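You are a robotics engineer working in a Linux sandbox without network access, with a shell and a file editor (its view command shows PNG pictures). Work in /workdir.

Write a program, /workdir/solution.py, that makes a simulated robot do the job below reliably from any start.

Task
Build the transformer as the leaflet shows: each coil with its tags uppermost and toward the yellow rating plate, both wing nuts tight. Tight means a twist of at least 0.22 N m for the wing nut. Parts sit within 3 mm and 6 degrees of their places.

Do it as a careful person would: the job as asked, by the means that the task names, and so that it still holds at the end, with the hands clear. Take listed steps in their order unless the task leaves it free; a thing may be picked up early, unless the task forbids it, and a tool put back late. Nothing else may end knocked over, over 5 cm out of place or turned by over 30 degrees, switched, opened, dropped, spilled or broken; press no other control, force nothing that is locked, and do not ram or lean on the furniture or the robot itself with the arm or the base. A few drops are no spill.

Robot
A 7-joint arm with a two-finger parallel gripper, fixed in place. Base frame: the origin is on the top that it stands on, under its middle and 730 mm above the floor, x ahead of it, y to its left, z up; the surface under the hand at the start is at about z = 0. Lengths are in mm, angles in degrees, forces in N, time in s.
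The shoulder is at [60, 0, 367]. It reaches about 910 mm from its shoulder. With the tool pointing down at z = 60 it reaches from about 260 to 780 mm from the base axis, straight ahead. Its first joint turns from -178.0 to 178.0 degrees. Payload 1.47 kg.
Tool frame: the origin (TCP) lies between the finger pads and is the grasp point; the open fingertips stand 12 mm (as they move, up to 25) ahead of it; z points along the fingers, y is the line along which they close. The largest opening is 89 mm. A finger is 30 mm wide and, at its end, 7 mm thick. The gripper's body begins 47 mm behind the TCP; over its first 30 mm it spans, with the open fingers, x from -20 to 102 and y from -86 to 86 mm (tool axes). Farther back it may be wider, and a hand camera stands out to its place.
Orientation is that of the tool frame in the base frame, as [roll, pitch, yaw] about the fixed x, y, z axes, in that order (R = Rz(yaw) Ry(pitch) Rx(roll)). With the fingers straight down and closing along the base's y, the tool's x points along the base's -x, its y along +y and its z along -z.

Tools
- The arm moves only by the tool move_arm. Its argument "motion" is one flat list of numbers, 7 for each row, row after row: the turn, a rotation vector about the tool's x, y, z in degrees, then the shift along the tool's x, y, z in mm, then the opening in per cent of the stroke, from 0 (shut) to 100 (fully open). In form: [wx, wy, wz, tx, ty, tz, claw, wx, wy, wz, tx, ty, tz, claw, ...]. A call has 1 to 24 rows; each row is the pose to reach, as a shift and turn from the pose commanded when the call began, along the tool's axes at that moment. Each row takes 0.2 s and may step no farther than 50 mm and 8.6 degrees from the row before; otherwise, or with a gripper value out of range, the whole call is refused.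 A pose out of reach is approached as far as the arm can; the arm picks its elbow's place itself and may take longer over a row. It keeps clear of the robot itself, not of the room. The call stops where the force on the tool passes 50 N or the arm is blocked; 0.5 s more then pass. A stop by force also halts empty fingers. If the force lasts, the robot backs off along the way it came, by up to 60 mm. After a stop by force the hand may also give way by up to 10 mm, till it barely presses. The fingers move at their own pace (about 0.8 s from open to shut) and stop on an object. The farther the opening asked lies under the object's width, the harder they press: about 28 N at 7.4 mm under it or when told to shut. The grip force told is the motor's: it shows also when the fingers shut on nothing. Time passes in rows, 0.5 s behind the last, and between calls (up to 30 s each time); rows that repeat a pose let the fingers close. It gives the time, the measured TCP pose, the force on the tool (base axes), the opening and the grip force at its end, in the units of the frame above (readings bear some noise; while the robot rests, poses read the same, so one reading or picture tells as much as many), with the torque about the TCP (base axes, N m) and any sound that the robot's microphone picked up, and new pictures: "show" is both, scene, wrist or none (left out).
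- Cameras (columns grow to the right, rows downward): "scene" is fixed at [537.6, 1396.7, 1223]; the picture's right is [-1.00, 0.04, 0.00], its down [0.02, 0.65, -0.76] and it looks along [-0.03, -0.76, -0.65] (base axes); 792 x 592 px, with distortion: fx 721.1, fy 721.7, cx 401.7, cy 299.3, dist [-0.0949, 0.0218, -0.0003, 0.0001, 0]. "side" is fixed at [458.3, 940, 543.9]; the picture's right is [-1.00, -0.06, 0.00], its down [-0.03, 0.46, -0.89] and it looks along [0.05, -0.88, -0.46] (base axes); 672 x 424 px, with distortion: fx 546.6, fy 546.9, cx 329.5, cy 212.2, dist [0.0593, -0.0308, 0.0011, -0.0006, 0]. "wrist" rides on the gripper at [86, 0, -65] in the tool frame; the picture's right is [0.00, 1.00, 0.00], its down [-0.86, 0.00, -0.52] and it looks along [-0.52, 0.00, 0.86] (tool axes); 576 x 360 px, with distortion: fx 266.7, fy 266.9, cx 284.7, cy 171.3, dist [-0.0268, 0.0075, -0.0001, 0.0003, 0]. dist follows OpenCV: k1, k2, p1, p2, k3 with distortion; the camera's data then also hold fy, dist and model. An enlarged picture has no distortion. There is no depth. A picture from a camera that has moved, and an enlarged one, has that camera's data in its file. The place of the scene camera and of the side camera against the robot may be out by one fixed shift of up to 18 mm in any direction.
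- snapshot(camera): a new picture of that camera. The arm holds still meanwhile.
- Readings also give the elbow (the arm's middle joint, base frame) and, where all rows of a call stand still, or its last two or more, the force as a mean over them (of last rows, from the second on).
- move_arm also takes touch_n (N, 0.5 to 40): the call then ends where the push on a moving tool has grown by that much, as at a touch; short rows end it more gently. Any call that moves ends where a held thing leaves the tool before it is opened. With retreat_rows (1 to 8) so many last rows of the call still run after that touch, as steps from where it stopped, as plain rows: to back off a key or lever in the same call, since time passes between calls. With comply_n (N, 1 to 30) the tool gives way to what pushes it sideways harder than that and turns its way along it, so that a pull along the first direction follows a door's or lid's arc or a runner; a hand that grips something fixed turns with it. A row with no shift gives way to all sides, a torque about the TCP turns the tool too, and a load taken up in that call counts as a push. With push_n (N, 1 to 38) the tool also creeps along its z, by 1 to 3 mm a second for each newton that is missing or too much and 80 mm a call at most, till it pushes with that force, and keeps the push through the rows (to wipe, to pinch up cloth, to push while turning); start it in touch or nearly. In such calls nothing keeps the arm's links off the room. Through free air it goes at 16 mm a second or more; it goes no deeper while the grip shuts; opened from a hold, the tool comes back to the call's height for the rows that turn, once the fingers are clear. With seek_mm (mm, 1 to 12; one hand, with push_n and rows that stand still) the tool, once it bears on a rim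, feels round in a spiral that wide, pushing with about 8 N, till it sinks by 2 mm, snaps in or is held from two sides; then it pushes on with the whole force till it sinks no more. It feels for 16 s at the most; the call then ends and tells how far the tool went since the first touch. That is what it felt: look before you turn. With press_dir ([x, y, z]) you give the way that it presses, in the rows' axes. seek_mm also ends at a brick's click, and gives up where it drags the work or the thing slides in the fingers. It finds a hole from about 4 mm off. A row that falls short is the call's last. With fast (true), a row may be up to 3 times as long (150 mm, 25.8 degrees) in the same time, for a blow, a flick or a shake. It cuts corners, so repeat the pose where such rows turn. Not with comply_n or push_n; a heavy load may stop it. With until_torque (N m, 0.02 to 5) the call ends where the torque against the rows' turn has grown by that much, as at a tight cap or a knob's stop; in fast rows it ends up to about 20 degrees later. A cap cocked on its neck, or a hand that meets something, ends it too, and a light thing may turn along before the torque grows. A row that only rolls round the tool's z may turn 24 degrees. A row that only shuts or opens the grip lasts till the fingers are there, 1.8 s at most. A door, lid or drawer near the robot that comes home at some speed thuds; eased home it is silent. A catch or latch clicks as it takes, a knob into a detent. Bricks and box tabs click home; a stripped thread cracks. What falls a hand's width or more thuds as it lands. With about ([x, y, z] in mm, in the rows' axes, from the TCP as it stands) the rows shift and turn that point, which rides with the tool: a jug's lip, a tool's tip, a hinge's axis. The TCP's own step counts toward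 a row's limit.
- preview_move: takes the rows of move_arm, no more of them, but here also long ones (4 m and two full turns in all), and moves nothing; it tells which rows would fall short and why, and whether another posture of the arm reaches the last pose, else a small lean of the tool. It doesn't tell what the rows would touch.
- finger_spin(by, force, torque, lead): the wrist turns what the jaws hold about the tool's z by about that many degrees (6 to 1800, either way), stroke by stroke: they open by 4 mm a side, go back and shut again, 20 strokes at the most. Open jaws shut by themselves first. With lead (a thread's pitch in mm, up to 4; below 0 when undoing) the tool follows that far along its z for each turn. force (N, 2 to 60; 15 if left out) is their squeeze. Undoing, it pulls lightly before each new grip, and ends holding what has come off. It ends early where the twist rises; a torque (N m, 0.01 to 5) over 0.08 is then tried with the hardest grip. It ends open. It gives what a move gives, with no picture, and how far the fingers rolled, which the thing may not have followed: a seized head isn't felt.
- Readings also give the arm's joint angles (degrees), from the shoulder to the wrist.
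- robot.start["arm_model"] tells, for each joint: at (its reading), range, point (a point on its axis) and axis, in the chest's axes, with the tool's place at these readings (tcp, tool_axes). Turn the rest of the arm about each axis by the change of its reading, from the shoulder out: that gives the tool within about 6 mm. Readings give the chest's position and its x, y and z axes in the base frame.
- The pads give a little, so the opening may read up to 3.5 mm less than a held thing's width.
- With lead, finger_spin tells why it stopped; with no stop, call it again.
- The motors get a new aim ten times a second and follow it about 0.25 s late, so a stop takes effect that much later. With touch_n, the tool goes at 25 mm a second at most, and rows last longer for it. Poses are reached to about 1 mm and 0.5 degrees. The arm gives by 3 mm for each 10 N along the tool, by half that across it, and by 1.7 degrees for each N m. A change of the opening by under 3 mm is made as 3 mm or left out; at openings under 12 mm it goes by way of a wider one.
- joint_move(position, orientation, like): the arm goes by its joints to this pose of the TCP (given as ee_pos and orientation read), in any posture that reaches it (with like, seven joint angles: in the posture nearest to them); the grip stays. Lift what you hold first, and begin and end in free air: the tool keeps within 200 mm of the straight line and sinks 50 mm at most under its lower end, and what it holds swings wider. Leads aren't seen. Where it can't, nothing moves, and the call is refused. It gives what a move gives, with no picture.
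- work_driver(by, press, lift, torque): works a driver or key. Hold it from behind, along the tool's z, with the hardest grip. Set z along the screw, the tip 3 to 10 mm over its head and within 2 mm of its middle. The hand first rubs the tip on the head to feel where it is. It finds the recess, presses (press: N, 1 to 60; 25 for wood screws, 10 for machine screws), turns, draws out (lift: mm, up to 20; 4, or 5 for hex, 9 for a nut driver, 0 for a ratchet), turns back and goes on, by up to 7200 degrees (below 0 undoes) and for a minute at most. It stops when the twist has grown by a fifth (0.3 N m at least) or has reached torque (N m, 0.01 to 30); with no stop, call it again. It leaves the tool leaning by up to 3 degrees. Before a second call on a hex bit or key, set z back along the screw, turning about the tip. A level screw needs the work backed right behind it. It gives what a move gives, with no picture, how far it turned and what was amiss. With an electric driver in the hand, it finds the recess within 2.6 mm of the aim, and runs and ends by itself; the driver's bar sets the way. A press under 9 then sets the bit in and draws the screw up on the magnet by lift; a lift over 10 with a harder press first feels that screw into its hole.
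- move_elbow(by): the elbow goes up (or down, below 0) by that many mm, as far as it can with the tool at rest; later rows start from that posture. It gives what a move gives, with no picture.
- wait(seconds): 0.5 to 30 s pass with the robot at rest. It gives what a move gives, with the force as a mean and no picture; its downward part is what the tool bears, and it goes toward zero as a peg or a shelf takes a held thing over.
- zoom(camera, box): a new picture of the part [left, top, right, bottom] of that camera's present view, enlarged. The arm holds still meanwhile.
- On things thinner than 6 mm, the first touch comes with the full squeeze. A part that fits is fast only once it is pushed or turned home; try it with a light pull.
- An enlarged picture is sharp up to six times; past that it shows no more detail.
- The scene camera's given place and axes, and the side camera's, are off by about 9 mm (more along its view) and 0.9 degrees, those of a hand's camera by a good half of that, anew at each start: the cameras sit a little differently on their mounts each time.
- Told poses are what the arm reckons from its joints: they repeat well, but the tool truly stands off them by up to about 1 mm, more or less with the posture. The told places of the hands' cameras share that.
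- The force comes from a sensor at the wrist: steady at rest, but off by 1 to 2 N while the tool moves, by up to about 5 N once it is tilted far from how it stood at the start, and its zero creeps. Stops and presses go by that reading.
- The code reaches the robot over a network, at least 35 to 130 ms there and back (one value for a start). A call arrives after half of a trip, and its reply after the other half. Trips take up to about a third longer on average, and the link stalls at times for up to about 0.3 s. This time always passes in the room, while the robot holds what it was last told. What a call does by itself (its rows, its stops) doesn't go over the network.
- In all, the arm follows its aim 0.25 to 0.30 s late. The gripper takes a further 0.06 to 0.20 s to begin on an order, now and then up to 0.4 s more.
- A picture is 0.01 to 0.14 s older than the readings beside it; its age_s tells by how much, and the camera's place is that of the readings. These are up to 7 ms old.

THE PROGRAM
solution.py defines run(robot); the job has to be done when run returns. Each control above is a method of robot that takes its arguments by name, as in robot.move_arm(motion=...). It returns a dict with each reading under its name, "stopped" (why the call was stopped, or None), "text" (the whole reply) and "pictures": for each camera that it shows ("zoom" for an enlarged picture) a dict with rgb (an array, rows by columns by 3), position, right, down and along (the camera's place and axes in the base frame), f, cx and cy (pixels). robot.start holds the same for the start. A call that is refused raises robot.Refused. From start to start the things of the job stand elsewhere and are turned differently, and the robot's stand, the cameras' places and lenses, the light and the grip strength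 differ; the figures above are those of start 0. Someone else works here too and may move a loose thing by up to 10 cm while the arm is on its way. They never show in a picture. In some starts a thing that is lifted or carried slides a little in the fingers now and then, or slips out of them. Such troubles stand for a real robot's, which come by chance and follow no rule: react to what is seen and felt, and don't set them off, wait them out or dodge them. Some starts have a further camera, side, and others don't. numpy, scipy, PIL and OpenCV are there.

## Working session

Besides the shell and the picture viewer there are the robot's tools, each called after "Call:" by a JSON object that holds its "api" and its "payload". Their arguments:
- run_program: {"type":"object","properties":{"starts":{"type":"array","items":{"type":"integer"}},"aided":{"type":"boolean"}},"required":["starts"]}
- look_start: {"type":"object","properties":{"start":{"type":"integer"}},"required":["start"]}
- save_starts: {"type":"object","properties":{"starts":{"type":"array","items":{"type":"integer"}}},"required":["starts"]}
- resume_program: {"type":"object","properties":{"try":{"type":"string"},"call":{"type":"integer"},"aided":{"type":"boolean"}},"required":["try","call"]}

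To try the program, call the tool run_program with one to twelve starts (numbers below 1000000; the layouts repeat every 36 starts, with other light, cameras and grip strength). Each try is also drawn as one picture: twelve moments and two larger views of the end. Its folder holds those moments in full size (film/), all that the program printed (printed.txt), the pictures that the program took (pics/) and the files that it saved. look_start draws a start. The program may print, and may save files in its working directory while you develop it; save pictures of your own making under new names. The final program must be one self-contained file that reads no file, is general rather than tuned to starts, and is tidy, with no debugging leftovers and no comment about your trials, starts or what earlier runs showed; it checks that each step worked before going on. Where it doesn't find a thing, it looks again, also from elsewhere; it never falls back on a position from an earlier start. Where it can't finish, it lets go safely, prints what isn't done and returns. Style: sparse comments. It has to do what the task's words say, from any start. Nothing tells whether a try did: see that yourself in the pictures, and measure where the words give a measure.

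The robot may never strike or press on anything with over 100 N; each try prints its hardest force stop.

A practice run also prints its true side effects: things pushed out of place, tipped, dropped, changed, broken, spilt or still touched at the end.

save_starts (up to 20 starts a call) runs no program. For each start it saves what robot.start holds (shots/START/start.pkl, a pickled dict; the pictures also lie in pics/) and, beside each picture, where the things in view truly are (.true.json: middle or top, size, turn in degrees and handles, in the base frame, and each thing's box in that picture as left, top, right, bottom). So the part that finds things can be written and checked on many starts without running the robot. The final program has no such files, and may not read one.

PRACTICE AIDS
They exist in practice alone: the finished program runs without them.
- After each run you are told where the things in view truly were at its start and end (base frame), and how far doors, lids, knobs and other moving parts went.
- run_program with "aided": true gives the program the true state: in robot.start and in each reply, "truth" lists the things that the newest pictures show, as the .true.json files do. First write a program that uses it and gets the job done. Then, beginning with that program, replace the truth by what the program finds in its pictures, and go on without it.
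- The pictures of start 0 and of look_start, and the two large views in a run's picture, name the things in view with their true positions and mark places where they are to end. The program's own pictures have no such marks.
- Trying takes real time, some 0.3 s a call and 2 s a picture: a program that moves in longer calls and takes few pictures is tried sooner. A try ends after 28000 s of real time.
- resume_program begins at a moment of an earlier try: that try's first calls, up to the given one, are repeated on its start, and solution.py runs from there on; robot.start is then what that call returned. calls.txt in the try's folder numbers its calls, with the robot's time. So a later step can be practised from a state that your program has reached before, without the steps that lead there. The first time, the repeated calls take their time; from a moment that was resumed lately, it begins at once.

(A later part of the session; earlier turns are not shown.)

```bash
cd /workdir && ls && cat build.sh && wc -l src/*.py && cat dev_tail.py
```

```text
armv.py
base.py
base2.py
build.sh
dev.py
dev_collect.py
dev_tail.py
ed.py
explib.py
explib2.py
fake.py
grip.py
kin.py
lg.sh
lib.py
meas.py
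meas2.py
meas3.py
mont.py
mounts.pkl
pics
resume.py
room.py
runs
shapes0.py
shots
show.py
solution.py
src
src_bak_ctx4
src_bak_ctx5
start0
stats.py
tab.py
tab.txt
v
vis0.py
x_nuts.py
#!/bin/sh
cd /workdir
if [ "$1" = final ]; then cat src/*.py > solution.py; else cat src/*.py dev_tail.py $1 > solution.py; fi
python -c "import ast;ast.parse(open('/workdir/solution.py').read())"
  129 src/a_geom.py
  273 src/b_shapes.py
  275 src/c_vision.py
  117 src/d_kin.py
  165 src/e_arm.py
  171 src/f_kinds.py
  308 src/g_bench.py
  337 src/h_plan.py
  424 src/i_job.py
 2199 total


# ======================= development logging
import pickle, time, traceback
np.set_printoptions(precision=1, suppress=True, linewidth=170)
DEV = dict(calls=[], events=[], truth={}, pics=[])
_file = open('debug.txt', 'w')
def say(*a):
    print(f"[{len(DEV['calls'])} {DEV.get('t',0):.0f}s]", *a, file=_file, flush=True)
T0 = [0]
class _Robot:
    def __init__(s, r): s.r = r; s.start = r.start; s.Refused = r.Refused
    def __getattr__(s, name):
        f = getattr(s.r, name)
        def call(**k):
            try: rep = f(**k)
            except s.Refused as e:
                say('REFUSED', name, str(e)[:200], np.array(k.get('like', ())), [c[2]['joint angles'] for c in DEV['calls'] if 'joint angles' in c[2]][-1:]); raise
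            if rep.get('time_s', 0) > T0[0] + 1600: raise SystemError('dev time limit')
            DEV['t'] = rep.get('time_s', DEV.get('t', 0))
            DEV['calls'].append((name, k, {a: b for a, b in rep.items() if a != 'pictures'}))
            if rep.get('stopped') or 'sound' in rep or 'heard' in rep.get('text', ''): say('  stop:', name, str(rep.get('stopped'))[:70], rep.get('sound', ''), np.array(rep.get('force', ())))
            return rep
        return call
LAST = [None]
_pinit = Picture.__init__
def _init(self, data, arm):
    _pinit(self, data, arm); self.index = len(DEV['pics']); LAST[0] = self
    DEV['pics'].append(dict(call=len(DEV['calls']), tool=arm.tool, width=arm.width, joints=arm.joints, mount=arm.mount, load=arm.load is not None, f=data['f'], cx=data['cx'], cy=data['cy'],
                            png=cv2.imencode('.png', data['rgb'])[1]))
Picture.__init__ = _init
def show(t):
    if t is None: return 'None'
    up = t.pose[2, :3]
    return f"{t.kind.name} {t.middle} tilt {angle(t.pose[:3,2],Z):.0f} yaw {heading(t.pose[:3,0]):.0f} m{t.merit:.0f} s{t.share:.2f} p{[p.index for p in t.pictures]}"
def pack(t): return None if t is None else dict(kind=t.kind.name, pose=t.pose, merit=t.merit, share=t.share, pics=[p.index for p in t.pictures])
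_add = Bench.add
def add(self, thing):
    r = _add(self, thing); say('add' if r else 'rej', show(thing)); DEV['events'].append(('add' if r else 'rej', pack(thing), len(DEV['pics']) - 1)); return r
Bench.add = add
def traced(cls, name, before=None, after=None):
    f = getattr(cls, name)
    def g(self, *a, **k):
        if before: say(name, before(self, *a, **k))
        try: r = f(self, *a, **k)
        except Trouble as e:
            if not hasattr(e, 'told'): say(name, 'TROUBLE', e); e.told = 1; DEV['events'].append(('state', state(getattr(self, 'bench', self)), len(DEV['calls']))); print('TROUBLE', name, e)
            raise
        if after: say(name, '->', after(self, r, *a, **k))
        return r
    setattr(cls, name, g)
def state(b): return dict(core=b.core, room=b.room, leaflet=b.leaflet, boards=dict(b.boards), things=[pack(t) for t in b.things], built=[(k.kind.name, s) for k, s in b.built.items()], mount=b.arm.mount, joints=b.arm.joints)
def _explored(b, r):
    DEV['explored'] = state(b)
    print(f"explored t={DEV['t']:.0f} pics={len(DEV['pics'])} things={len(b.things)} boards={len(b.boards)} leaflet={b.leaflet is not None}")
    return '\n   '.join(['', *map(show, b.things)])
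traced(Bench, 'spot_core', after=lambda b, r: show(r))
traced(Bench, 'find_core', after=lambda b, r: (b.core[:3, 3], heading(b.core[:3, 0]), (inverse(CAMERA) @ b.arm.mount)[:3, 3]))
traced(Bench, 'fixture', after=lambda b, r, s, P, p: (p.index, None if r is None else ((inverse(b.room) @ r)[:3, 3], heading((inverse(b.room) @ r)[:3, 0]), judge(s, r, p, [o for o in b.bodies() if o[0] is not s]))))
traced(Bench, 'look_at', after=lambda b, r, *a: (r, a))
traced(Bench, 'review', before=lambda b, *a, **k: len(DEV['pics']))
traced(Bench, 'explore', after=_explored)
def G(g): return None if g is None else f"cost {g.cost:.0f} {'push' if g.pinch is None else 'XYZ'[g.pinch.axis.argmax()]} lean {lean(g.tool):.0f} tcp {g.tool[:3,3]} open {g.opening} slant {g.slant} {'graze' if g.grazing else ''} {'' if g.push is None else g.push}"
def H(j): return None if j.arm.load is None else f"held {j.held[:3,3]} rot {rotvec(j.held[:3,:3] @ np.round(j.held[:3,:3]).T) if abs(np.linalg.det(np.round(j.held[:3,:3]))-1)<.1 else j.held[2,:3]} w {j.arm.width}"
def _st(j, *a): DEV['events'].append(('state', state(j.bench), len(DEV['calls']))); return ''
traced(Job, 'install', before=lambda j, s: f"======== {s.kind.name} {s.x} {s.z}" + _st(j))
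traced(Job, 'choose', after=lambda j, r, *s: f"{show(r[0])} {G(r[1])}")
traced(Job, 'approach', after=lambda j, r, *a: G(r[1]))
traced(Job, 'take', after=lambda j, r, *a: H(j))
_mh = Job.measure_hold
def mh(j):
    before = j.held if j.arm.load is not None else None
    r = _mh(j); p = LAST[0]
    DEV['events'].append(('held', dict(kind=j.kind.name, before=before, after=j.held), p.index))
    say('hold', r, H(j), 'moved', np.array(gap(before, j.held)), f's{judge(j.kind.shape, j.arm.tool @ j.held, p)[1]:.2f} p{p.index}'); return r
Job.measure_hold = mh
_fc = Bench.follow_core
def fc(b, *guess):
    before = b.core; r = _fc(b, *guess); p = LAST[0]; DEV['events'].append(('core', b.core, p.index))
    say('core', r, b.core[:3, 3], f"{heading(b.core[:3,0]):.1f} d {b.core[:3,3]-before[:3,3]} s{judge(CORE.shape, b.core, p, b.bodies(CORE.shape))[1]:.2f} p{p.index}"); return r
Bench.follow_core = fc
traced(Job, 'lower', after=lambda j, r, *a: f"short {r:.1f} z {j.arm.tool[2,3]:.1f} F {j.arm.force}")
traced(Job, 'slide_on', before=lambda j, s, slide: f"slide {slide} lean {lean(j.arm.tool):.0f} off {(inverse(j.bench.core) @ j.arm.tool @ j.held)[:3,3] - (s.x,0,0)}", after=lambda j, r, *a: r)
traced(Job, 'start_nut', before=lambda j: f"off {(inverse(j.bench.core) @ j.arm.tool @ j.held)[:3,3]} J7 {j.arm.joints[6]}", after=lambda j, r: (r, j.arm.tool[:3, 3], j.arm.force))
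traced(Job, 'feel_down', after=lambda j, r, h, rest, s: f'{r} z {j.arm.tool[2,3]-h:.1f} F {j.arm.force-rest}')
traced(Job, 'give', before=lambda j, rest: f"z {j.arm.tool[:3,3]} F {j.arm.force - rest} M {j.arm.moment[2]} J7 {j.arm.joints[6]} w {j.arm.width}")
traced(Job, 'snug', after=lambda j, r, slack: f"{r} slack {slack} J7 {j.arm.joints[6]} {[c[2]['moment'][2] for c in DEV['calls'][-12:] if 'moment' in c[2]]}")
traced(Job, 'run_down', after=lambda j, r, *a: (r, j.arm.tool[:3, 3]))
traced(Job, 'retighten', after=lambda j, r, *a: r)
traced(Job, 'push', after=lambda j, r, t, g: g.push)
traced(Bench, 'refind_core')
traced(Job, 'put_on', after=lambda j, r, s: r)
traced(Job, 'set_down', after=lambda j, r: j.last_place)
traced(Bench, 'seated', after=lambda j, r, s: f"{r} {j.seen[0][:3,3]} {rotvec(j.seen[0][:3,:3])} m{j.seen[1][0]:.0f} s{j.seen[1][1]:.2f} p{LAST[0].index}")
traced(Bench, 'look_about', before=lambda b, near: ([k.name for k in b.missing()], near))
def TR(j): return [(t['tilt'], t['centre']) for t in [c for c in DEV['calls'] if c[0] != 'zoom'][-1][2].get('truth', []) if 'nut' in t['name'] and norm(np.array(t['centre']) - j.arm.tool[:3, 3]) < 70]
traced(Job, 'advance')
traced(Job, 'recover')
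#MORE
_run = run
def run(robot):
    t0 = time.time(); T0[0] = robot.start['time_s']
    try: _run(_Robot(robot))
    except Exception:
        say(traceback.format_exc()); print(traceback.format_exc()[-200:])
    finally:
        print(f"t={DEV.get('t',0):.0f} real={time.time()-t0:.0f} cpu={time.process_time():.0f} calls={len(DEV['calls'])}")
        pickle.dump(DEV, open('dev.pkl', 'wb'))
```

```bash
cd /workdir && cat src/i_job.py
```

```text
# ---------------------------------------------------------------- the job

TIGHT = 0.32
WINGS_FREE = 49
BY_THE_WINGS = shift(z=11 + fingertip(3.4)) @ turn(0, 180)


def roll_rows(degrees, step, lead=0):
    """Rows that turn about the tool's axis and follow a thread with this lead."""
    n = int(np.ceil(abs(degrees) / step))
    return np.outer(np.arange(1, n + 1) / n, (0, 0, degrees, 0, 0, lead * degrees / 360))


class Job:
    def __init__(self, robot):
        self.arm = Arm(robot)
        self.bench = Bench(self.arm)
        self.kind = self.pinch = None
        self.last_place = self.arm.tool[:3, 3]

    @property
    def held(self):
        return self.arm.load.pose

    def holding(self):
        if self.arm.lost():
            self.arm.load, self.last_place = None, self.arm.tool[:3, 3]
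        return self.arm.load is not None

    def check_grip(self):
        if not self.holding():
            raise Trouble('the part slipped out')

    def lowest(self):
        """The height of the lowest point of the fingers and of what they hold."""
        bodies = [(finger_shape(round(self.arm.width)), self.arm.tool), *self.arm.carried()]
        return min(apply(T, shape.vertices)[:, 2].min() for shape, T in bodies)

    def on_core(self, point):
        return (np.abs(apply(inverse(self.bench.core), point)[:2]) < (75, 40)).all()

    def rise(self, height=LIFT):
        if height > 0:
            self.arm.glide(shift(z=height) @ self.arm.tool, 12)

    def lower(self, goal, touch=6, step=5):
        """Goes down to a pose unless something is in the way; gives how far it fell short."""
        self.arm.glide(goal, step, touch_n=touch)
        return self.arm.tool[2, 3] - goal[2, 3]

    def enter(self, grip):
        """Brings the fingers down about a thing; tells whether nothing was in their way."""
        if grip.slant and not self.arm.glide(grip.raised(STEEP), 5, touch_n=6):
            return False
        return self.lower(grip.tool) < 3

    def leave(self, grip):
        here = replace(grip, tool=self.arm.tool)
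        for height in (STEEP, LIFT) if grip.slant else (LIFT,):
            self.arm.glide(here.raised(height), 12)

    def choose(self, seat):
        """The next thing to handle for a seat, and how to plan that; it may be one in the way."""
        bench = self.bench
        bench.search(seat.kind)
        wanted = [thing for thing in bench.things if thing.kind is seat.kind]
        if not wanted:
            raise GiveUp(f'no {seat.kind.name} was found')
        beside = [thing for thing in bench.things if thing not in wanted
                  and any(norm(thing.middle - other.middle) < 110 for other in wanted)]
        for things, plan in ((wanted, lambda thing: best_grip(bench, thing, seat)),
                             (wanted, lambda thing: best_push(bench, thing)),
                             (beside, lambda thing: best_grip(bench, thing, None))):
            grips = {thing: grip for thing in things if (grip := plan(thing))}
            if grips:
                thing = min(grips, key=lambda thing: grips[thing].cost + min(
                    norm(thing.middle - other.middle) for other in wanted))
                return thing, grips[thing], plan
        bench.things = [thing for thing in bench.things if thing not in wanted]
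        self.last_place = wanted[0].middle
        raise Trouble(f'no way to take the {seat.kind.name}')

    def approach(self, thing, grip, plan):
        """Comes over a thing and looks again, till thing and grip agree."""
        arm, bench = self.arm, self.bench
        for _ in range(4):
            self.last_place = thing.middle
            if not bench.go(grip.raised(LIFT), [grip.tool]):
                bench.things.remove(thing)
                raise Trouble('no way to the part')
            arm.jaws(grip.opening or 40)
            seen = bench.inspect(thing)
            if seen is not None:
                bench.review(0, seen.middle, 130)
            if seen not in bench.things or seen.kind is not thing.kind:
                raise Trouble('the part is not where it was')
            thing, grip = seen, plan(seen)
            if grip is None:
                raise Trouble('no room for the fingers')
            distance, turned = gap(arm.tool, grip.raised(LIFT))
            if distance < 15 and turned < 18 and nearest(grip.tool, arm.joints) is not None:
                if abs(grip.opening - arm.opening) > 2:
                    arm.jaws(grip.opening)
                arm.glide(grip.raised(LIFT))
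                return thing, grip
        raise Trouble('the part looks different each time')

    def push(self, thing, grip):
        arm = self.arm
        if self.enter(grip):
            start = arm.tool
            arm.glide(shift(*grip.push) @ start, 4, touch_n=8)
            way = (arm.tool - start)[:3, 3]
            thing.pose, thing.pictures = shift(*way - 5 * unit(way)) @ thing.pose, []
            arm.glide(shift(*-4 * unit(way)) @ arm.tool)
        self.leave(grip)
        arm.jaws(40)
        self.last_place = thing.middle
        self.bench.trace(thing)

    def take(self, thing, grip):
        arm, bench, kind = self.arm, self.bench, thing.kind
        if not self.enter(grip):
            self.leave(grip)
            bench.review(6, thing.middle, 130)
            raise Trouble('something is in the way of the fingers')
        views, others = [*thing.pictures[-1:], bench.zoom(*thing.body)], bench.bodies(thing)
        seen, thing.pictures = assess(kind, thing.pose, views, others, bench.hover), []
        off = apply(seen.pose, grip.pinch.centre) - apply(thing.pose, grip.pinch.centre)
        if norm(off) > 4 or judge(*seen.body, views[-1], others)[1] < 0.4:
            self.leave(grip)
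            raise Trouble('the part has moved')
        for _ in range(3):
            miss = (grip.tool[:3, 3] + off - arm.tool[:3, 3]) * (1, 1, 0)
            if abs(miss @ arm.tool[:3, 0]) < (0.4 if grip.pinch is WINGS else 2) and norm(miss) < 2 - grip.grazing:
                break
            arm.glide(shift(*0.7 * miss) @ arm.tool)
        if grip.grazing:
            rest = arm.force
            self.lower(shift(z=-5.5) @ arm.tool, 4, 0.8)
            arm.rows([self.give(rest) - np.r_[0, 0, 0, Z]] * 2)
        held = grip.pinch.held(arm.tool, squared(seen))
        arm.jaws(0)
        if not -4.5 < arm.width - grip.pinch.width < 5 or arm.width < 2:
            arm.jaws(grip.opening)
            self.leave(grip)
            bench.trace(thing)
            raise Trouble('the fingers did not close on the part')
        bench.things.remove(thing)
        self.kind, self.pinch, arm.load = kind, grip.pinch, Load(kind.shape, held, grip.pinch.width)
        self.leave(grip)
        if self.on_core(thing.middle):
            self.rise(OVER_CORE - self.lowest())
        self.measure_hold()

    def measure_hold(self):
        """Finds how the part lies between the fingers now."""
        arm, shape = self.arm, self.kind.shape
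        self.check_grip()
        picture, centre = self.bench.zoom(shape, arm.tool @ self.held), apply(self.held, self.pinch.centre)
        if self.pinch is WINGS:
            T, share = in_hand(PINCHED_NUT, self.held, centre, 0.6, picture)
            share += 0.15
        else:
            T, share = in_hand(shape, self.held, centre, 4 if self.pinch.flat else 8, picture)
        if share > 0.45:
            arm.load.pose = T
        return share > 0.45

    def carry(self, tool, also):
        if not self.bench.go(tool, [also]):
            self.arm.jaws(0)
            self.check_grip()
            raise Trouble('no way with the part')

    def let_go(self):
        self.arm.jaws(self.pinch.width + 7)
        self.arm.load, self.last_place = None, self.arm.tool[:3, 3]

    def set_down(self):
        """Stands the held thing on the open bench."""
        arm, bench, kind = self.arm, self.bench, self.kind
        for _ in range(3):
            held, place = self.held, free_place(bench, kind, self.held, self.pinch.width)
            if place is None:
                break
            self.carry(shift(z=LIFT) @ place @ inverse(held), place @ inverse(held))
            self.measure_hold()
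            distance, turned = gap(held, self.held)
            if distance > 2.5 or turned > 5:
                continue
            goal = place @ inverse(self.held)
            if self.lower(shift(z=7) @ goal) < 3:
                self.lower(shift(z=-2) @ goal, 2.5, 0.7)
            T = arm.tool @ self.held
            self.let_go()
            self.rise()
            self.last_place = T[:3, 3]
            bench.things.append(Thing(kind, T))
            bench.trace(bench.things[-1])
            return
        raise Trouble('no place to put the part down')

    def aim(self, seat, part, height):
        """The tool's pose with the held part at this height over its place."""
        return self.bench.core @ shift(z=height - seat.z) @ part @ inverse(self.held)

    def put_on(self, seat):
        """Threads the held part on the core; tells whether its hold allows that."""
        arm, bench = self.arm, self.bench
        seen = True
        for attempt in range(7):
            if not seen or attempt == 3:
                bench.refind_core()
            self.check_grip()
            way = placement(bench, bench.space(), seat, self.held, self.pinch.width)
            if way is None:
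                return False
            held, (_, part, slide) = self.held, way
            if max(gap(arm.tool, self.aim(seat, part, OVER_CORE))) > 20:
                self.carry(self.aim(seat, part, OVER_CORE), self.aim(seat, part, seat.z + slide))
            if not self.measure_hold():
                raise Trouble('the part is not seen between the fingers')
            seen, over = bench.follow_core(), self.aim(seat, part, OVER_CORE)
            if seen and max(gap(held, self.held)) < 2 and max(gap(arm.tool, over)) < 20:
                arm.glide(over)
                if self.thread(seat, part, slide) or not self.holding():
                    return True
                self.rise(over[2, 3] - arm.tool[2, 3])
        return False

    def thread(self, seat, part, slide):
        """Comes down to the rim, measures again and goes on; tells whether the part went on."""
        if seat.rim < STUD_TOP and self.lower(self.aim(seat, part, seat.rim + 4)) > 3:
            return False
        self.measure_hold()
        self.bench.follow_core()
        self.settle(self.aim(seat, part, seat.rim + 3))
        return self.start_nut() if seat.kind is NUT else self.slide_on(seat, slide)

    def settle(self, goal):
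        """Comes to a pose as closely as the joints allow."""
        arm = self.arm
        for share in (1, 0.6, 0.6):
            miss = goal[:3, 3] - arm.tool[:3, 3]
            if norm(miss[:2]) > 0.5 or norm(miss) > 2 or gap(arm.tool, goal)[1] > 0.7:
                arm.glide(shift(*(share - 1) * miss) @ goal)

    def feel_down(self, height, rest, step):
        """Brings the tool down to a height, and yields to the side that a chamfer pushes it to."""
        arm = self.arm
        for _ in range(5):
            if self.lower(shift(z=height - arm.tool[2, 3]) @ arm.tool, 6, step) < 1.5:
                return True
            before = arm.tool[2, 3]
            arm.glide(shift(z=-2) @ arm.tool, 0.7)
            push = arm.force - rest
            if before - arm.tool[2, 3] < 1.2:
                if norm(push[:2]) < 0.12 * push[2]:
                    break
                arm.glide(shift(*0.6 * unit(push * (1, 1, 0)) + 1.5 * Z) @ arm.tool)
        return False

    def slide_on(self, seat, slide):
        """Brings the held part down the leg or the studs; tells whether it went."""
        arm = self.arm
        rest = arm.force
        below = arm.tool[2, 3] - apply(arm.tool @ self.held, seat.kind.shape.vertices)[:, 2].min()
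        if not self.feel_down(below + seat.rim - 6, rest, 1):
            return False
        down = self.feel_down(below + seat.z + slide + 1, rest, 4)
        return down or arm.tool[2, 3] - below < seat.z + 3.5

    def start_nut(self):
        """Sets the nut on the stud and turns it; tells whether it then holds against a light pull."""
        arm = self.arm
        rest = arm.force
        self.lower(shift(z=-7) @ arm.tool, 3, 0.5)
        arm.rows([STILL] * 3, push_n=5)
        arm.rows(roll_rows(min(140 - arm.joints[6], 270), 15), push_n=5, until_torque=0.2)
        for pull in (3.3, 1.4, 1.4, 1.4):
            arm.rows(np.outer((0.3, 0.6, 1, 1, 1), (0, 0, 0, 0, 0, -pull)))
            if (arm.force - rest)[2] < -2.5:
                arm.rows([self.give(rest)] * 3)
                return True
        return False

    def give(self, rest):
        """The row that gives way to the force on the tool."""
        return np.r_[0, 0, 0, self.arm.tool[:3, :3].T @ (self.arm.force - rest) * (0.08, 0.12, 0.28)]

    def grips_wings(self):
        return 2 < self.arm.width < 8

    def snug(self, slack):
        """Turns the nut on in small steps; tells whether its twist has got to TIGHT."""
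        arm = self.arm
        for step in range(20):
            arm.rows(roll_rows(3.5, 2, 1))
            twist = arm.moment[2] - slack
            if twist > TIGHT:
                return True
            if step > 3 and twist < 0.05 or arm.joints[6] > 165:
                break
        return False

    def run_down(self, aside=STILL):
        """Turns the nut by half turns till it is tight; tells whether it got so."""
        arm = self.arm
        for _ in range(18):
            back = roll_rows(-180, 22.5) if arm.joints[6] > 20 else []
            arm.jaws(WINGS_FREE, np.array([STILL, *back]) + aside)
            rest, slack = arm.force, arm.moment[2]
            stopped = arm.jaws(0, roll_rows(min(95 - arm.joints[6], 180), 15, 1), until_torque=0.1)
            if not self.grips_wings():
                break
            if stopped and self.snug(slack):
                return True
            aside = self.give(rest)
        return False

    def retighten(self, nut):
        """Takes a nut on its stud by the wings; tells whether it is tight or could be made so."""
        arm, bench = self.arm, self.bench
        grips = [nut @ turn(2, yaw) @ inverse(BY_THE_WINGS) for yaw in (0, 180)]
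        postures = [bench.space().posture(shift(z=25) @ bench.core @ grip, arm.joints) for grip in grips]
        grip = grips[int(np.argmin([np.inf if q is None else abs(q[6] + 20) for q in postures]))]
        if not bench.go(shift(z=25) @ bench.core @ grip, [bench.core @ grip]):
            return False
        arm.jaws(WINGS_FREE)
        if not bench.follow_core():
            bench.refind_core()
            return False
        tight = False
        arm.glide(shift(z=25) @ bench.core @ grip)
        if self.lower(bench.core @ grip) < 3:
            self.settle(bench.core @ grip)
            slack = arm.moment[2]
            arm.jaws(0)
            tight = self.grips_wings() and (self.snug(slack) or self.run_down())
            arm.jaws(WINGS_FREE)
        self.rise(OVER_CORE + 20 - self.lowest())
        return tight

    def advance(self, seat):
        """Handles one thing for a seat; tells whether that has filled the seat."""
        thing, grip = self.approach(*self.choose(seat))
        if grip.push is not None:
            self.push(thing, grip)
            return False
        self.take(thing, grip)
        if thing.kind is not seat.kind or not self.put_on(seat):
            self.set_down()
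            return False
        if seat.kind is NUT and self.holding():
            aside, self.arm.load = np.r_[0, 0, 0, (self.held - BY_THE_WINGS)[:3, 3]], None
            self.run_down(aside)
        self.let_go()
        self.rise(OVER_CORE + 20 - self.lowest())
        if not self.bench.seated(seat):
            raise Trouble('the part is not seen on its seat')
        return True

    def recover(self, seat):
        """Frees the hand and looks for what was lost; tells whether that fell on its seat."""
        if self.holding():
            self.set_down()
            return False
        if self.on_core(self.last_place):
            self.rise(OVER_CORE + 20 - self.lowest())
        self.arm.jaws(FULL_WIDTH)
        if self.on_core(self.last_place) and self.bench.examine(seat):
            return True
        self.bench.look_about(self.last_place)
        return False

    def install(self, seat):
        troubled = False
        for _ in range(18):
            try:
                if troubled and self.recover(seat) or self.advance(seat):
                    return
                troubled = False
            except Trouble:
                troubled = True
        raise GiveUp(f'the {seat.kind.name} would not go on')

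    def secure(self, seat):
        """Makes sure of a nut's twist, now that both bear on the strap."""
        bench = self.bench
        for _ in range(3):
            del bench.built[seat]
            if not bench.examine(seat):
                self.install(seat)
            if self.retighten(bench.built[seat]):
                return
        raise GiveUp('a wing nut is not tight')

    def withdraw(self):
        """Puts down what is held, and takes the open hand away."""
        arm = self.arm
        if self.holding():
            try:
                self.set_down()
            except Trouble:
                self.lower(shift(z=-self.lowest()) @ arm.tool, 4)
                self.let_go()
        self.rise(OVER_CORE + 80 - self.lowest())
        arm.jaws(FULL_WIDTH)


def run(robot):
    job = Job(robot)
    try:
        job.arm.unwind()
        job.bench.explore()
        for seat in SEATS:
            job.install(seat)
        for seat in SEATS[-2:]:
            job.secure(seat)
    except (GiveUp, Trouble, robot.Refused) as reason:
        left = [seat.kind.name for seat in SEATS if seat not in job.bench.built]
        print(f'Not finished: {reason}.', f'Not put on: {", ".join(left)}.' if left else '')
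    job.withdraw()
```

```bash
cd /workdir && cat src/e_arm.py src/g_bench.py
```

```text
# ---------------------------------------------------------------- the arm

FULL_WIDTH = 88.8
STILL = np.zeros(6)
CAMERA = pose(rot(1, -31.2) @ rot(2, 90), (86.4, 0, -64.3))


def viewpoint(point, bearing, lean, distance, above=0):
    """The tool's pose at which the camera, on the side of the bearing, looks at a point."""
    R = rot(2, bearing) @ rot(1, -lean) @ rot(0, 180)
    return pose(R, point - R @ apply(CAMERA, (0, -above, distance)))


@dataclass
class Load:
    """What the fingers hold: its shape, its pose in the tool's frame and its width."""
    shape: Shape
    pose: np.ndarray
    width: float


class Arm:
    def __init__(self, robot):
        self.robot = robot
        self.mount = CAMERA
        self.opening = FULL_WIDTH
        self.load = None
        self.refused = []
        self.note(robot.start)

    def note(self, reply):
        R = Rotation.from_euler('xyz', reply['orientation'], degrees=True).as_matrix()
        self.tool = pose(R, reply['ee_pos'])
        self.joints = np.array(reply['joint angles'], float)
        self.force, self.moment = np.array(reply['force']), np.array(reply['moment'])
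        self.width = reply['width']
        return reply.get('stopped')

    def rows(self, steps, **options):
        """Runs rows of (turn, shift); tells why they were stopped, if they were."""
        claw = np.clip(100 * self.opening / FULL_WIDTH, 0, 100)
        motion = [float(v) for step in steps for v in (*step, claw)]
        return self.note(self.robot.move_arm(motion=motion, **options))

    def jaws(self, opening, then=(STILL,), **options):
        """Opens or shuts the fingers, then runs these rows."""
        self.opening = opening
        return self.rows([STILL, *then], **options)

    def carried(self):
        return [] if self.load is None else [(self.load.shape, self.tool @ self.load.pose)]

    def lost(self):
        """Whether the fingers have shut where they should hold a load."""
        return self.load is not None and self.width < 0.6 * self.load.width - 0.5

    def glide(self, goal, step=25, **options):
        """Moves in a straight line; tells whether it got there."""
        way = inverse(self.tool) @ goal
        way = np.r_[rotvec(way[:3, :3]), way[:3, 3]]
        n = int(min(max(norm(way[:3]) / 6, norm(way[3:]) / step) + 1, 24))
        stopped = self.rows(np.outer(np.arange(1, n + 1) / n, way), **options)
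        distance, turned = gap(self.tool, goal)
        return not stopped and distance < 3 and turned < 2

    def blocked(self, space, tools, margin):
        if space.blocks(hand_shape(round(self.width)), tools, margin):
            return True
        return self.load is not None and space.blocks(self.load.shape, tools @ self.load.pose, margin)

    def fits(self, space, q, margins):
        return space.admits(q, margins).all() and not self.blocked(space, forward(q)[0], margins)

    def is_free(self, space, a, b, ends, least, margin):
        """Whether the even way between two postures is free; less room will do near the ends."""
        q = np.linspace(a, b, int(norm(b - a) / 1.8) + 3)
        path = forward(q)[0][:, :3, 3]
        if norm(path[:, None] - np.linspace(path[0], path[-1], 20)).min(1).max() > 130:
            return False
        if any(norm(a - start) + norm(b - end) < 40 for start, end in self.refused):
            return False
        if path[:, 2].min() < min(path[0, 2], path[-1, 2]) - 30:
            return False
        return self.fits(space, q, np.minimum((2 * norm(q[:, None] - ends) + least).min(1), margin))

    def route(self, space, goal):
        """The quickest free way to a posture, by way of others if need be."""
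        ends = np.array([self.joints, goal])
        least = next((room for room in (-2, -8, -15) if self.fits(space, self.joints, room)), -25) - 3, -5
        bearings = [heading(tool[:3, 3] - SHOULDER) for tool in forward(ends)[0]]
        rests = [(bearing, -15, 0, 140, 0, 55, roll) for bearing in np.linspace(*bearings, 3)
                 for roll in (ends[:, 6].mean(), -90, 0, 90)[:1 + 3 * bool(self.refused)]]
        plain = np.array([*ends, *rests, *raised(ends[0]), *raised(ends[1])])
        for margin, detours in ((22, False), (8, False), (8, True)):
            nodes = np.r_[plain, scattered(ends[0]), scattered(ends[1])] if detours else plain
            costs = np.abs(nodes[:, None] - nodes).max(2) + 40 - 40 * np.eye(len(nodes))
            queue, reached = [(0, 0, [0])], set()
            while queue:
                _, spent, way = heapq.heappop(queue)
                here = way[-1]
                if here in reached or reached and not self.is_free(space, *nodes[way[-2:]], ends, least, margin):
                    continue
                if here == 1:
                    return nodes[way[1:]]
                reached.add(here)
                for k, cost in enumerate(spent + costs[here]):
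                    heapq.heappush(queue, (cost + costs[k, 1], cost, way + [k]))
        return None

    def swing_to(self, q):
        """Moves by the joints; tells whether the arm got there."""
        tool = forward(q)[0]
        angles = Rotation.from_matrix(tool[:3, :3]).as_euler('xyz', degrees=True)
        try:
            stopped = self.note(self.robot.joint_move(
                position=tool[:3, 3].tolist(), orientation=angles.tolist(), like=q.tolist()))
        except self.robot.Refused:
            return False
        return not stopped and gap(self.tool, tool)[0] < 8

    def follow(self, route):
        """Goes through postures, in short pieces where the wrist turns over, to keep to the way."""
        for end in route:
            start = self.joints
            flip = abs(end[4] - start[4]) if max(abs(end[4]), abs(start[4])) > 70 else 0
            for q in np.linspace(start, end, int(flip / (28 if self.load else 55)) + 2)[1:]:
                before = self.joints
                if not self.swing_to(q):
                    if not self.lost():
                        self.refused.append((start, end))
                        self.swing_to(before)
                    return False
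        return True

    def reach(self, space, posture):
        for _ in range(5):
            route = self.route(space, posture)
            if route is None:
                break
            if self.follow(route):
                return True
            if self.lost():
                break
        return False

    def unwind(self):
        """Turns the last joint to its middle and brings the elbow up, in free air."""
        if abs(self.joints[2]) > 40:
            self.follow([np.r_[self.joints[:6], 0]])
            self.note(self.robot.move_elbow(by=200))

    def picture(self, points=None):
        """A picture of the wrist camera, enlarged about these points."""
        size = np.array([576, 360])
        low, high = np.zeros(2), size
        if points is not None:
            seen = apply(inverse(self.tool @ self.mount), points)
            pixels = (284.7, 171.3) + 266.7 * seen[:, :2] / np.maximum(seen[:, 2:], 20)
            extent = size * np.clip((np.ptp(pixels, axis=0) / size).max(), 1 / 6, 1)
            low = np.clip((pixels.min(0) + pixels.max(0) - extent) / 2, 0, size - extent)
            high = low + extent
        reply = self.robot.zoom(camera='wrist', box=[int(round(v)) for v in (*low, *high)])
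        return Picture(reply['pictures']['zoom'], self)


# ---------------------------------------------------------------- the bench

SURE = 0.6


def slab(top):
    s = Shape()
    s.block(span(2000), span(2000), (-50, top))
    return s


BARE_BENCH = Space([(slab(0), SAME, 0.7)])


def grid(xs, ys, yaws):
    return np.array([shift(x, y) @ turn(2, yaw) for x, y, yaw in itertools.product(xs, ys, yaws)])


def levelled(T):
    return shift(*T[:2, 3]) @ turn(2, heading(T[:3, 0]))


def on_bench(shape, T):
    return T[2, 3]


class Bench:
    """What is known of the core, the boards, the leaflet and the loose things."""

    def __init__(self, arm):
        self.arm = arm
        self.core = self.room = self.leaflet = None
        self.boards, self.things, self.built = {}, [], {}

    def stack(self):
        return [(seat.kind.shape, self.core @ T) for seat, T in self.built.items()]

    def bodies(self, but=None):
        """All that may hide something from the camera, but for one thing or shape."""
        bodies = [(STAND, SAME), (CORE.shape, self.core), (LEAFLET, self.leaflet), *self.stack(),
                  *self.arm.carried(), *(thing.body for thing in self.things if thing is not but)]
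        return [(shape, T) for shape, T in bodies if T is not None and shape is not but]

    def space(self, floor=0, but=None):
        """The obstacles, with all under the floor's height taken as one."""
        obstacles = [(slab(floor), np.eye(4), 0.7), (STAND, np.eye(4), 5)]
        if self.core is not None:
            obstacles += [(ROOM, self.room, 10), (CORE.shape, self.core, 1.5)]
            obstacles += [(*body, 1.5) for body in self.stack()]
            obstacles += [(BOARDS[side], T, 0.7) for side, T in self.boards.items()]
            obstacles += [(*thing.body, 2) for thing in self.things if thing is not but]
            if self.leaflet is None:
                obstacles += [(LEAFLET, self.room @ shift(x, 230), 10) for x in (-200, 200)]
            else:
                obstacles.append((LEAFLET, self.leaflet, 8))
        return Space(obstacles)

    def hover(self, shape, T):
        """How high a thing would be over the bench, the board or the stand under it."""
        points = apply(T, shape.vertices)
        lowest, ground = points[:, 2].min(), 0
        feet = points[points[:, 2] < lowest + 2]
        for side, deck in [*self.boards.items(), (0, self.core)]:
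            if (np.abs(apply(inverse(deck), feet)[:, :2]) < ((127, 107) if side else (77, 52))).all(1).any():
                x, y, _ = apply(inverse(deck) @ T, shape.middle)
                if shape is COLLAR.shape and side and np.hypot(abs(side * x + 45) - 40, y + 45) < 12:
                    return lowest - 16
                if shape is STRAP.shape and side > 0 and np.hypot(x - 85, y - 40) < 20:
                    return lowest - 17
                ground = BOARD_TOP
        return lowest - ground

    def go(self, tool, also=()):
        """Goes to a pose by a way well over the bench; tells whether it got there."""
        arm, space = self.arm, self.space(floor=45)
        if arm.blocked(space, tool, 0):
            return False
        posture = self.space().posture(tool, arm.joints, also)
        return posture is not None and arm.reach(space, posture)

    def look_at(self, point, aside=0, distance=400):
        """Brings the camera to where it sees a point at a slant; tells whether it got there."""
        bearing, above = heading(point - SHOULDER) + aside, 0 if self.arm.load is None else 80
        leans = (55, 45, 7, 31, 68) if norm((point - SHOULDER)[:2]) > 480 else (7, 17, 55, 31, -5)
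        return any(self.go(viewpoint(point, bearing + off, lean, distance, above))
                   for lean in leans for off in (0, 25, -25))

    def zoom(self, shape, T):
        return self.arm.picture(apply(T, shape.middle + 1.25 * (shape.vertices - shape.middle)))

    def spot_core(self):
        """The core as the camera sees it from here, or None."""
        wide = self.arm.picture()
        for spot in wide.yellow_spots():
            seen = identify([CORE], spot * (1, 1, 0), 20, wide, (), on_bench)
            if seen and seen.share > 0.35:
                seen = identify([CORE], seen.pose[:3, 3], 0, self.zoom(*seen.body), (), on_bench)
                if seen and seen.share > 0.5 and seen.merit > CORE.least:
                    return seen
        return None

    def find_core(self):
        """Finds the core, and from views all round it how the camera sits on the hand."""
        arm = self.arm
        for bearing, radius in itertools.product((0, 35, -35, 70, -70), (370, 290)):
            point = SHOULDER * X + rot(2, bearing) @ (radius * X)
            seen = self.spot_core() if self.go(viewpoint(point, 0.7 * bearing, 15, 400)) else None
            if seen is None:
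                continue
            self.core = self.room = levelled(seen.pose)
            pictures = list(seen.pictures)
            above = viewpoint(self.core[:3, 3] + 125 * Z, heading(self.core[:3, 3] - SHOULDER), 0, 165)
            posture = self.space(45).posture(above, arm.joints)
            for roll in (-120, -40, 40, 120) if posture is not None else ():
                if arm.reach(self.space(45), np.r_[posture[:6], roll]):
                    pictures.append(self.zoom(CORE.shape, self.core))
            starts = np.concatenate([shift(z=z) @ self.core @ grid([0], [0], (-3, 0, 3)) for z in (-9, -3, 3, 9)])
            poses = []
            for picture in pictures:
                moved, scores = picture.sweep(CORE.shape, starts, 25, 1)
                poses += [*fit(CORE.shape, moved[scores.argmax()], [picture], (1, 1, 5, 10, 10, 6),
                               reaches=(4, 3, 3, 2, 1.5, 1, 1))]
            told = arm.mount
            self.core = calibrate(arm, CORE.shape, pictures, poses)
            shares = [judge(CORE.shape, self.core, picture)[1] for picture in pictures]
            if len(shares) > 3 and min(shares) > 0.45:
                return
            arm.mount = told
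        raise GiveUp('the core was not found')

    def fit_core(self, guess):
        """The core's pose near a guess, and the share of its edges that bears this out."""
        before, self.core = self.core, guess
        picture, others = self.zoom(CORE.shape, guess), self.bodies(CORE.shape)
        self.core = before
        T = fit(CORE.shape, guess, [picture], (0.15, 0.15, 3, 4, 4, 0.5), others,
                (5, 4, 3, 2, 1.5, 1, 1))[0]
        return T, judge(CORE.shape, T, picture, others)[1]

    def follow_core(self, *guesses):
        """Measures where the core stands now; tells whether it was seen."""
        T, share = max(map(self.fit_core, guesses or [self.core]), key=lambda found: found[1])
        seen = share > (0.55 if guesses else 0.47)
        if seen:
            self.core = T
        return seen

    def refind_core(self):
        """Looks from farther off for a core that may have been moved."""
        steps = range(-105, 106, 35)
        for aside in (0, 40, -40):
            if self.look_at(self.core[:3, 3], aside):
                poses = self.core @ grid(steps, steps, range(-45, 46, 3))
                poses, scores = self.arm.picture().sweep(CORE.shape, poses, 20, 3, self.arm.carried())
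                if self.follow_core(self.core, *poses[np.argsort(-scores)[:3]]):
                    return
        raise Trouble('the core is not where it was')

    def fixture(self, shape, poses, picture):
        """The best of some poses for a thing that stands level, or None."""
        others = self.bodies(shape)
        poses, scores = picture.sweep(shape, self.room @ poses, 20, 3, others)
        fits = [fit(shape, T, [picture], (0.05, 0.05, 5, 15, 15, 0.5), others, (12, 8, 5, 3, 2, 2))[0]
                for T in poses[np.argsort(-scores)[:8]]]
        best = max(fits, key=lambda T: judge(shape, T, picture, others)[0])
        return levelled(best) if judge(shape, best, picture, others)[1] > SURE else None

    def find_leaflet(self):
        for aside in (0, 35, -35):
            if self.leaflet is None and self.look_at(apply(self.room, (0, 230, 100)), aside, 450):
                poses = grid(range(-240, 241, 30), range(220, 341, 15), range(-12, 13, 3))
                self.leaflet = self.fixture(LEAFLET, poses, self.arm.picture())

    def missing(self):
        kinds = [each.kind for each in (*self.things, *self.built)]
        return [kind for kind in KINDS if kinds.count(kind) < kind.count]

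    def add(self, thing):
        """Notes a thing; a better find takes the place of one that it cuts or outnumbers."""
        if thing is None or thing.share < SURE or thing.merit < thing.kind.least:
            return None
        rivals = [other for other in self.things if Space([(*other.body, -2)]).blocks(*thing.body, -2)]
        same = [other for other in self.things if other.kind is thing.kind]
        if not rivals and thing.kind not in self.missing():
            rivals = [min(same, key=lambda other: other.merit, default=thing)]
        if any(other.merit >= thing.merit for other in rivals):
            return None
        self.things = [other for other in self.things if other not in rivals] + [thing]
        return thing

    def inspect(self, thing):
        """Looks closely at a known thing; gives it as it is now, or None if it has gone."""
        self.things.remove(thing)
        picture, others = self.zoom(*thing.body), self.bodies()
        foot = thing.middle - Z * np.ptp(apply(thing.pose, thing.kind.shape.vertices)[:, 2]) / 2
        found = [best_twin(thing, [picture], others, self.hover),
                 identify(alike([thing.kind]), foot, 5, picture, others, self.hover)]
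        alone = best_of(found)
        if thing.pictures and alone.share > SURE - 0.1:
            views = [*thing.pictures[-2:], picture]
            both = best_of(assess(seen.kind, seen.pose, views, others, self.hover) for seen in (thing, alone))
            if judge(*both.body, picture, others)[1] > alone.share - 0.08 and self.add(both):
                return both
        return self.add(alone)

    def review(self, patience, about=np.zeros(3), within=np.inf):
        """Checks the known things that are in view, and looks for those that are missing."""
        wide = self.arm.picture()
        eye = wide.camera[:3, 3]

        def plain(point):
            return wide.grain(point) < 2 and angle(eye - point, Z) < 55 and norm(point - about) < within

        for side, shape in BOARDS.items():
            if side not in self.boards and angle(wide.camera[:3, 2], apply(self.room, 270 * side * X) - eye) < 20:
                poses = grid(side * np.arange(210, 331, 30), range(-60, 61, 30), range(-16, 17, 2))
                board = self.fixture(shape, poses, wide)
                self.boards.update({} if board is None else {side: board})
        for thing in list(self.things):
            others, points = self.bodies(thing), apply(thing.pose, thing.kind.shape.points)
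            if thing in self.things and plain(thing.middle) and wide.uncovered(points, others).mean() > 0.8:
                unsure = len(thing.pictures) < 2 and within == np.inf
                if unsure or judge(*thing.body, wide, others)[1] < 0.3:
                    self.inspect(thing)
        board_corners = [apply(T, corners((-130, -110, 9), (130, 110, 9))) for T in self.boards.values()]
        for spot in wide.busy_spots(self.bodies()):
            u, v, _ = apply(inverse(self.room), spot)
            if patience == 0 or not self.missing():
                break
            if not (abs(u) < 620 and -350 < v < 330 and plain(spot) and wide.uncovered(spot, self.bodies(), 9)):
                continue
            if patience < 5 and any(norm(points - spot).min() < 14 for points in board_corners):
                continue
            picture = self.arm.picture(spot + corners((-70, -70, 0), (70, 70, 0)))
            seen = identify(alike(self.missing()), spot * (1, 1, 0) + 5 * Z, 22, picture, self.bodies(), self.hover)
            patience -= self.add(seen) is None

    def seated(self, seat):
        """Whether a part is seen on its seat, or a nut anywhere on its stud; notes it as built."""
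        kind, home = seat.kind, self.core @ seat.pose
        picture, others = self.zoom(kind.shape, home), self.bodies()
        starts = [home]
        if kind is NUT:
            starts = [shift(z=z) @ home @ turn(2, yaw) for z in (0, 5) for yaw in range(0, 180, 15)]
        fits = (fit(kind.shape, T, [picture], (3, 3, 8, 1, 1, 2), others) for T in starts)
        seen = max((rated(kind, kind.shape, T, [picture], others) for T in fits),
                   key=lambda thing: thing.merit)
        off = inverse(home) @ seen.pose
        self.seen = (off, (seen.merit, seen.share))
        if seen.share < 0.52 or seen.merit < 0.3 * kind.least or norm(off[:2, 3]) > 2.5:
            return False
        if kind is not NUT and (abs(off[2, 3]) > 3 or gap(off, SAME)[1] > 6):
            return False
        as_seen = shift(z=off[2, 3]) @ turn(2, heading(off[:3, 0]))
        self.built[seat] = seat.pose @ (as_seen if kind is NUT else SAME)
        return True

    def examine(self, seat):
        """Tells whether a part has got to its seat; one that hangs over it is noted as loose."""
        if self.seated(seat):
            return True
        for aside in (-40, 40):
            if self.look_at(apply(self.core, (seat.x, 0, seat.z)), aside, 280):
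                if not self.follow_core():
                    self.refind_core()
                if self.seated(seat):
                    return True
        picture, others = self.zoom(CORE.shape, self.core), self.bodies()
        self.add(best_of(identify([seat.kind], apply(self.core, (seat.x, 0, z)), 15, picture, others, self.hover)
                         for z in np.arange(seat.z, seat.rim + 8, 8)))
        return False

    def views(self):
        """Places to look at and how far aside from, the likeliest first."""
        places = [(-280, 10), (280, 10), (0, -130), (-330, -150), (330, -150), (-450, 100), (450, 100),
                  (-150, 130), (150, 130)]
        return [(apply(self.room, (u, v, 0)), aside) for u, v in places for aside in (-35, 35)]

    def look_about(self, point):
        """Looks for what is missing near a point."""
        for aside in (-35, 35):
            if self.missing() and self.look_at(point * (1, 1, 0), aside, 380):
                self.review(4)

    def trace(self, thing):
        """Looks where a thing should be now, and about that place if it isn't there."""
        if self.inspect(thing) is None:
            self.review(3, thing.middle, 130)
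            self.look_about(thing.middle)

    def search(self, kind):
        """Looks all over the bench for a kind of thing, the second time from nearer."""
        for (patience, off, distance), (point, aside) in itertools.product(((4, 0, 400), (20, 20, 320)), self.views()):
            if any(thing.kind is kind for thing in self.things):
                return
            if self.look_at(point, aside + off, distance):
                self.review(patience)

    def explore(self):
        self.find_core()
        self.find_leaflet()
        for k, (point, aside) in enumerate(self.views()):
            if k >= 4 and not self.missing():
                break
            if self.look_at(point, aside):
                self.review(3 if k < 4 else 6)
```

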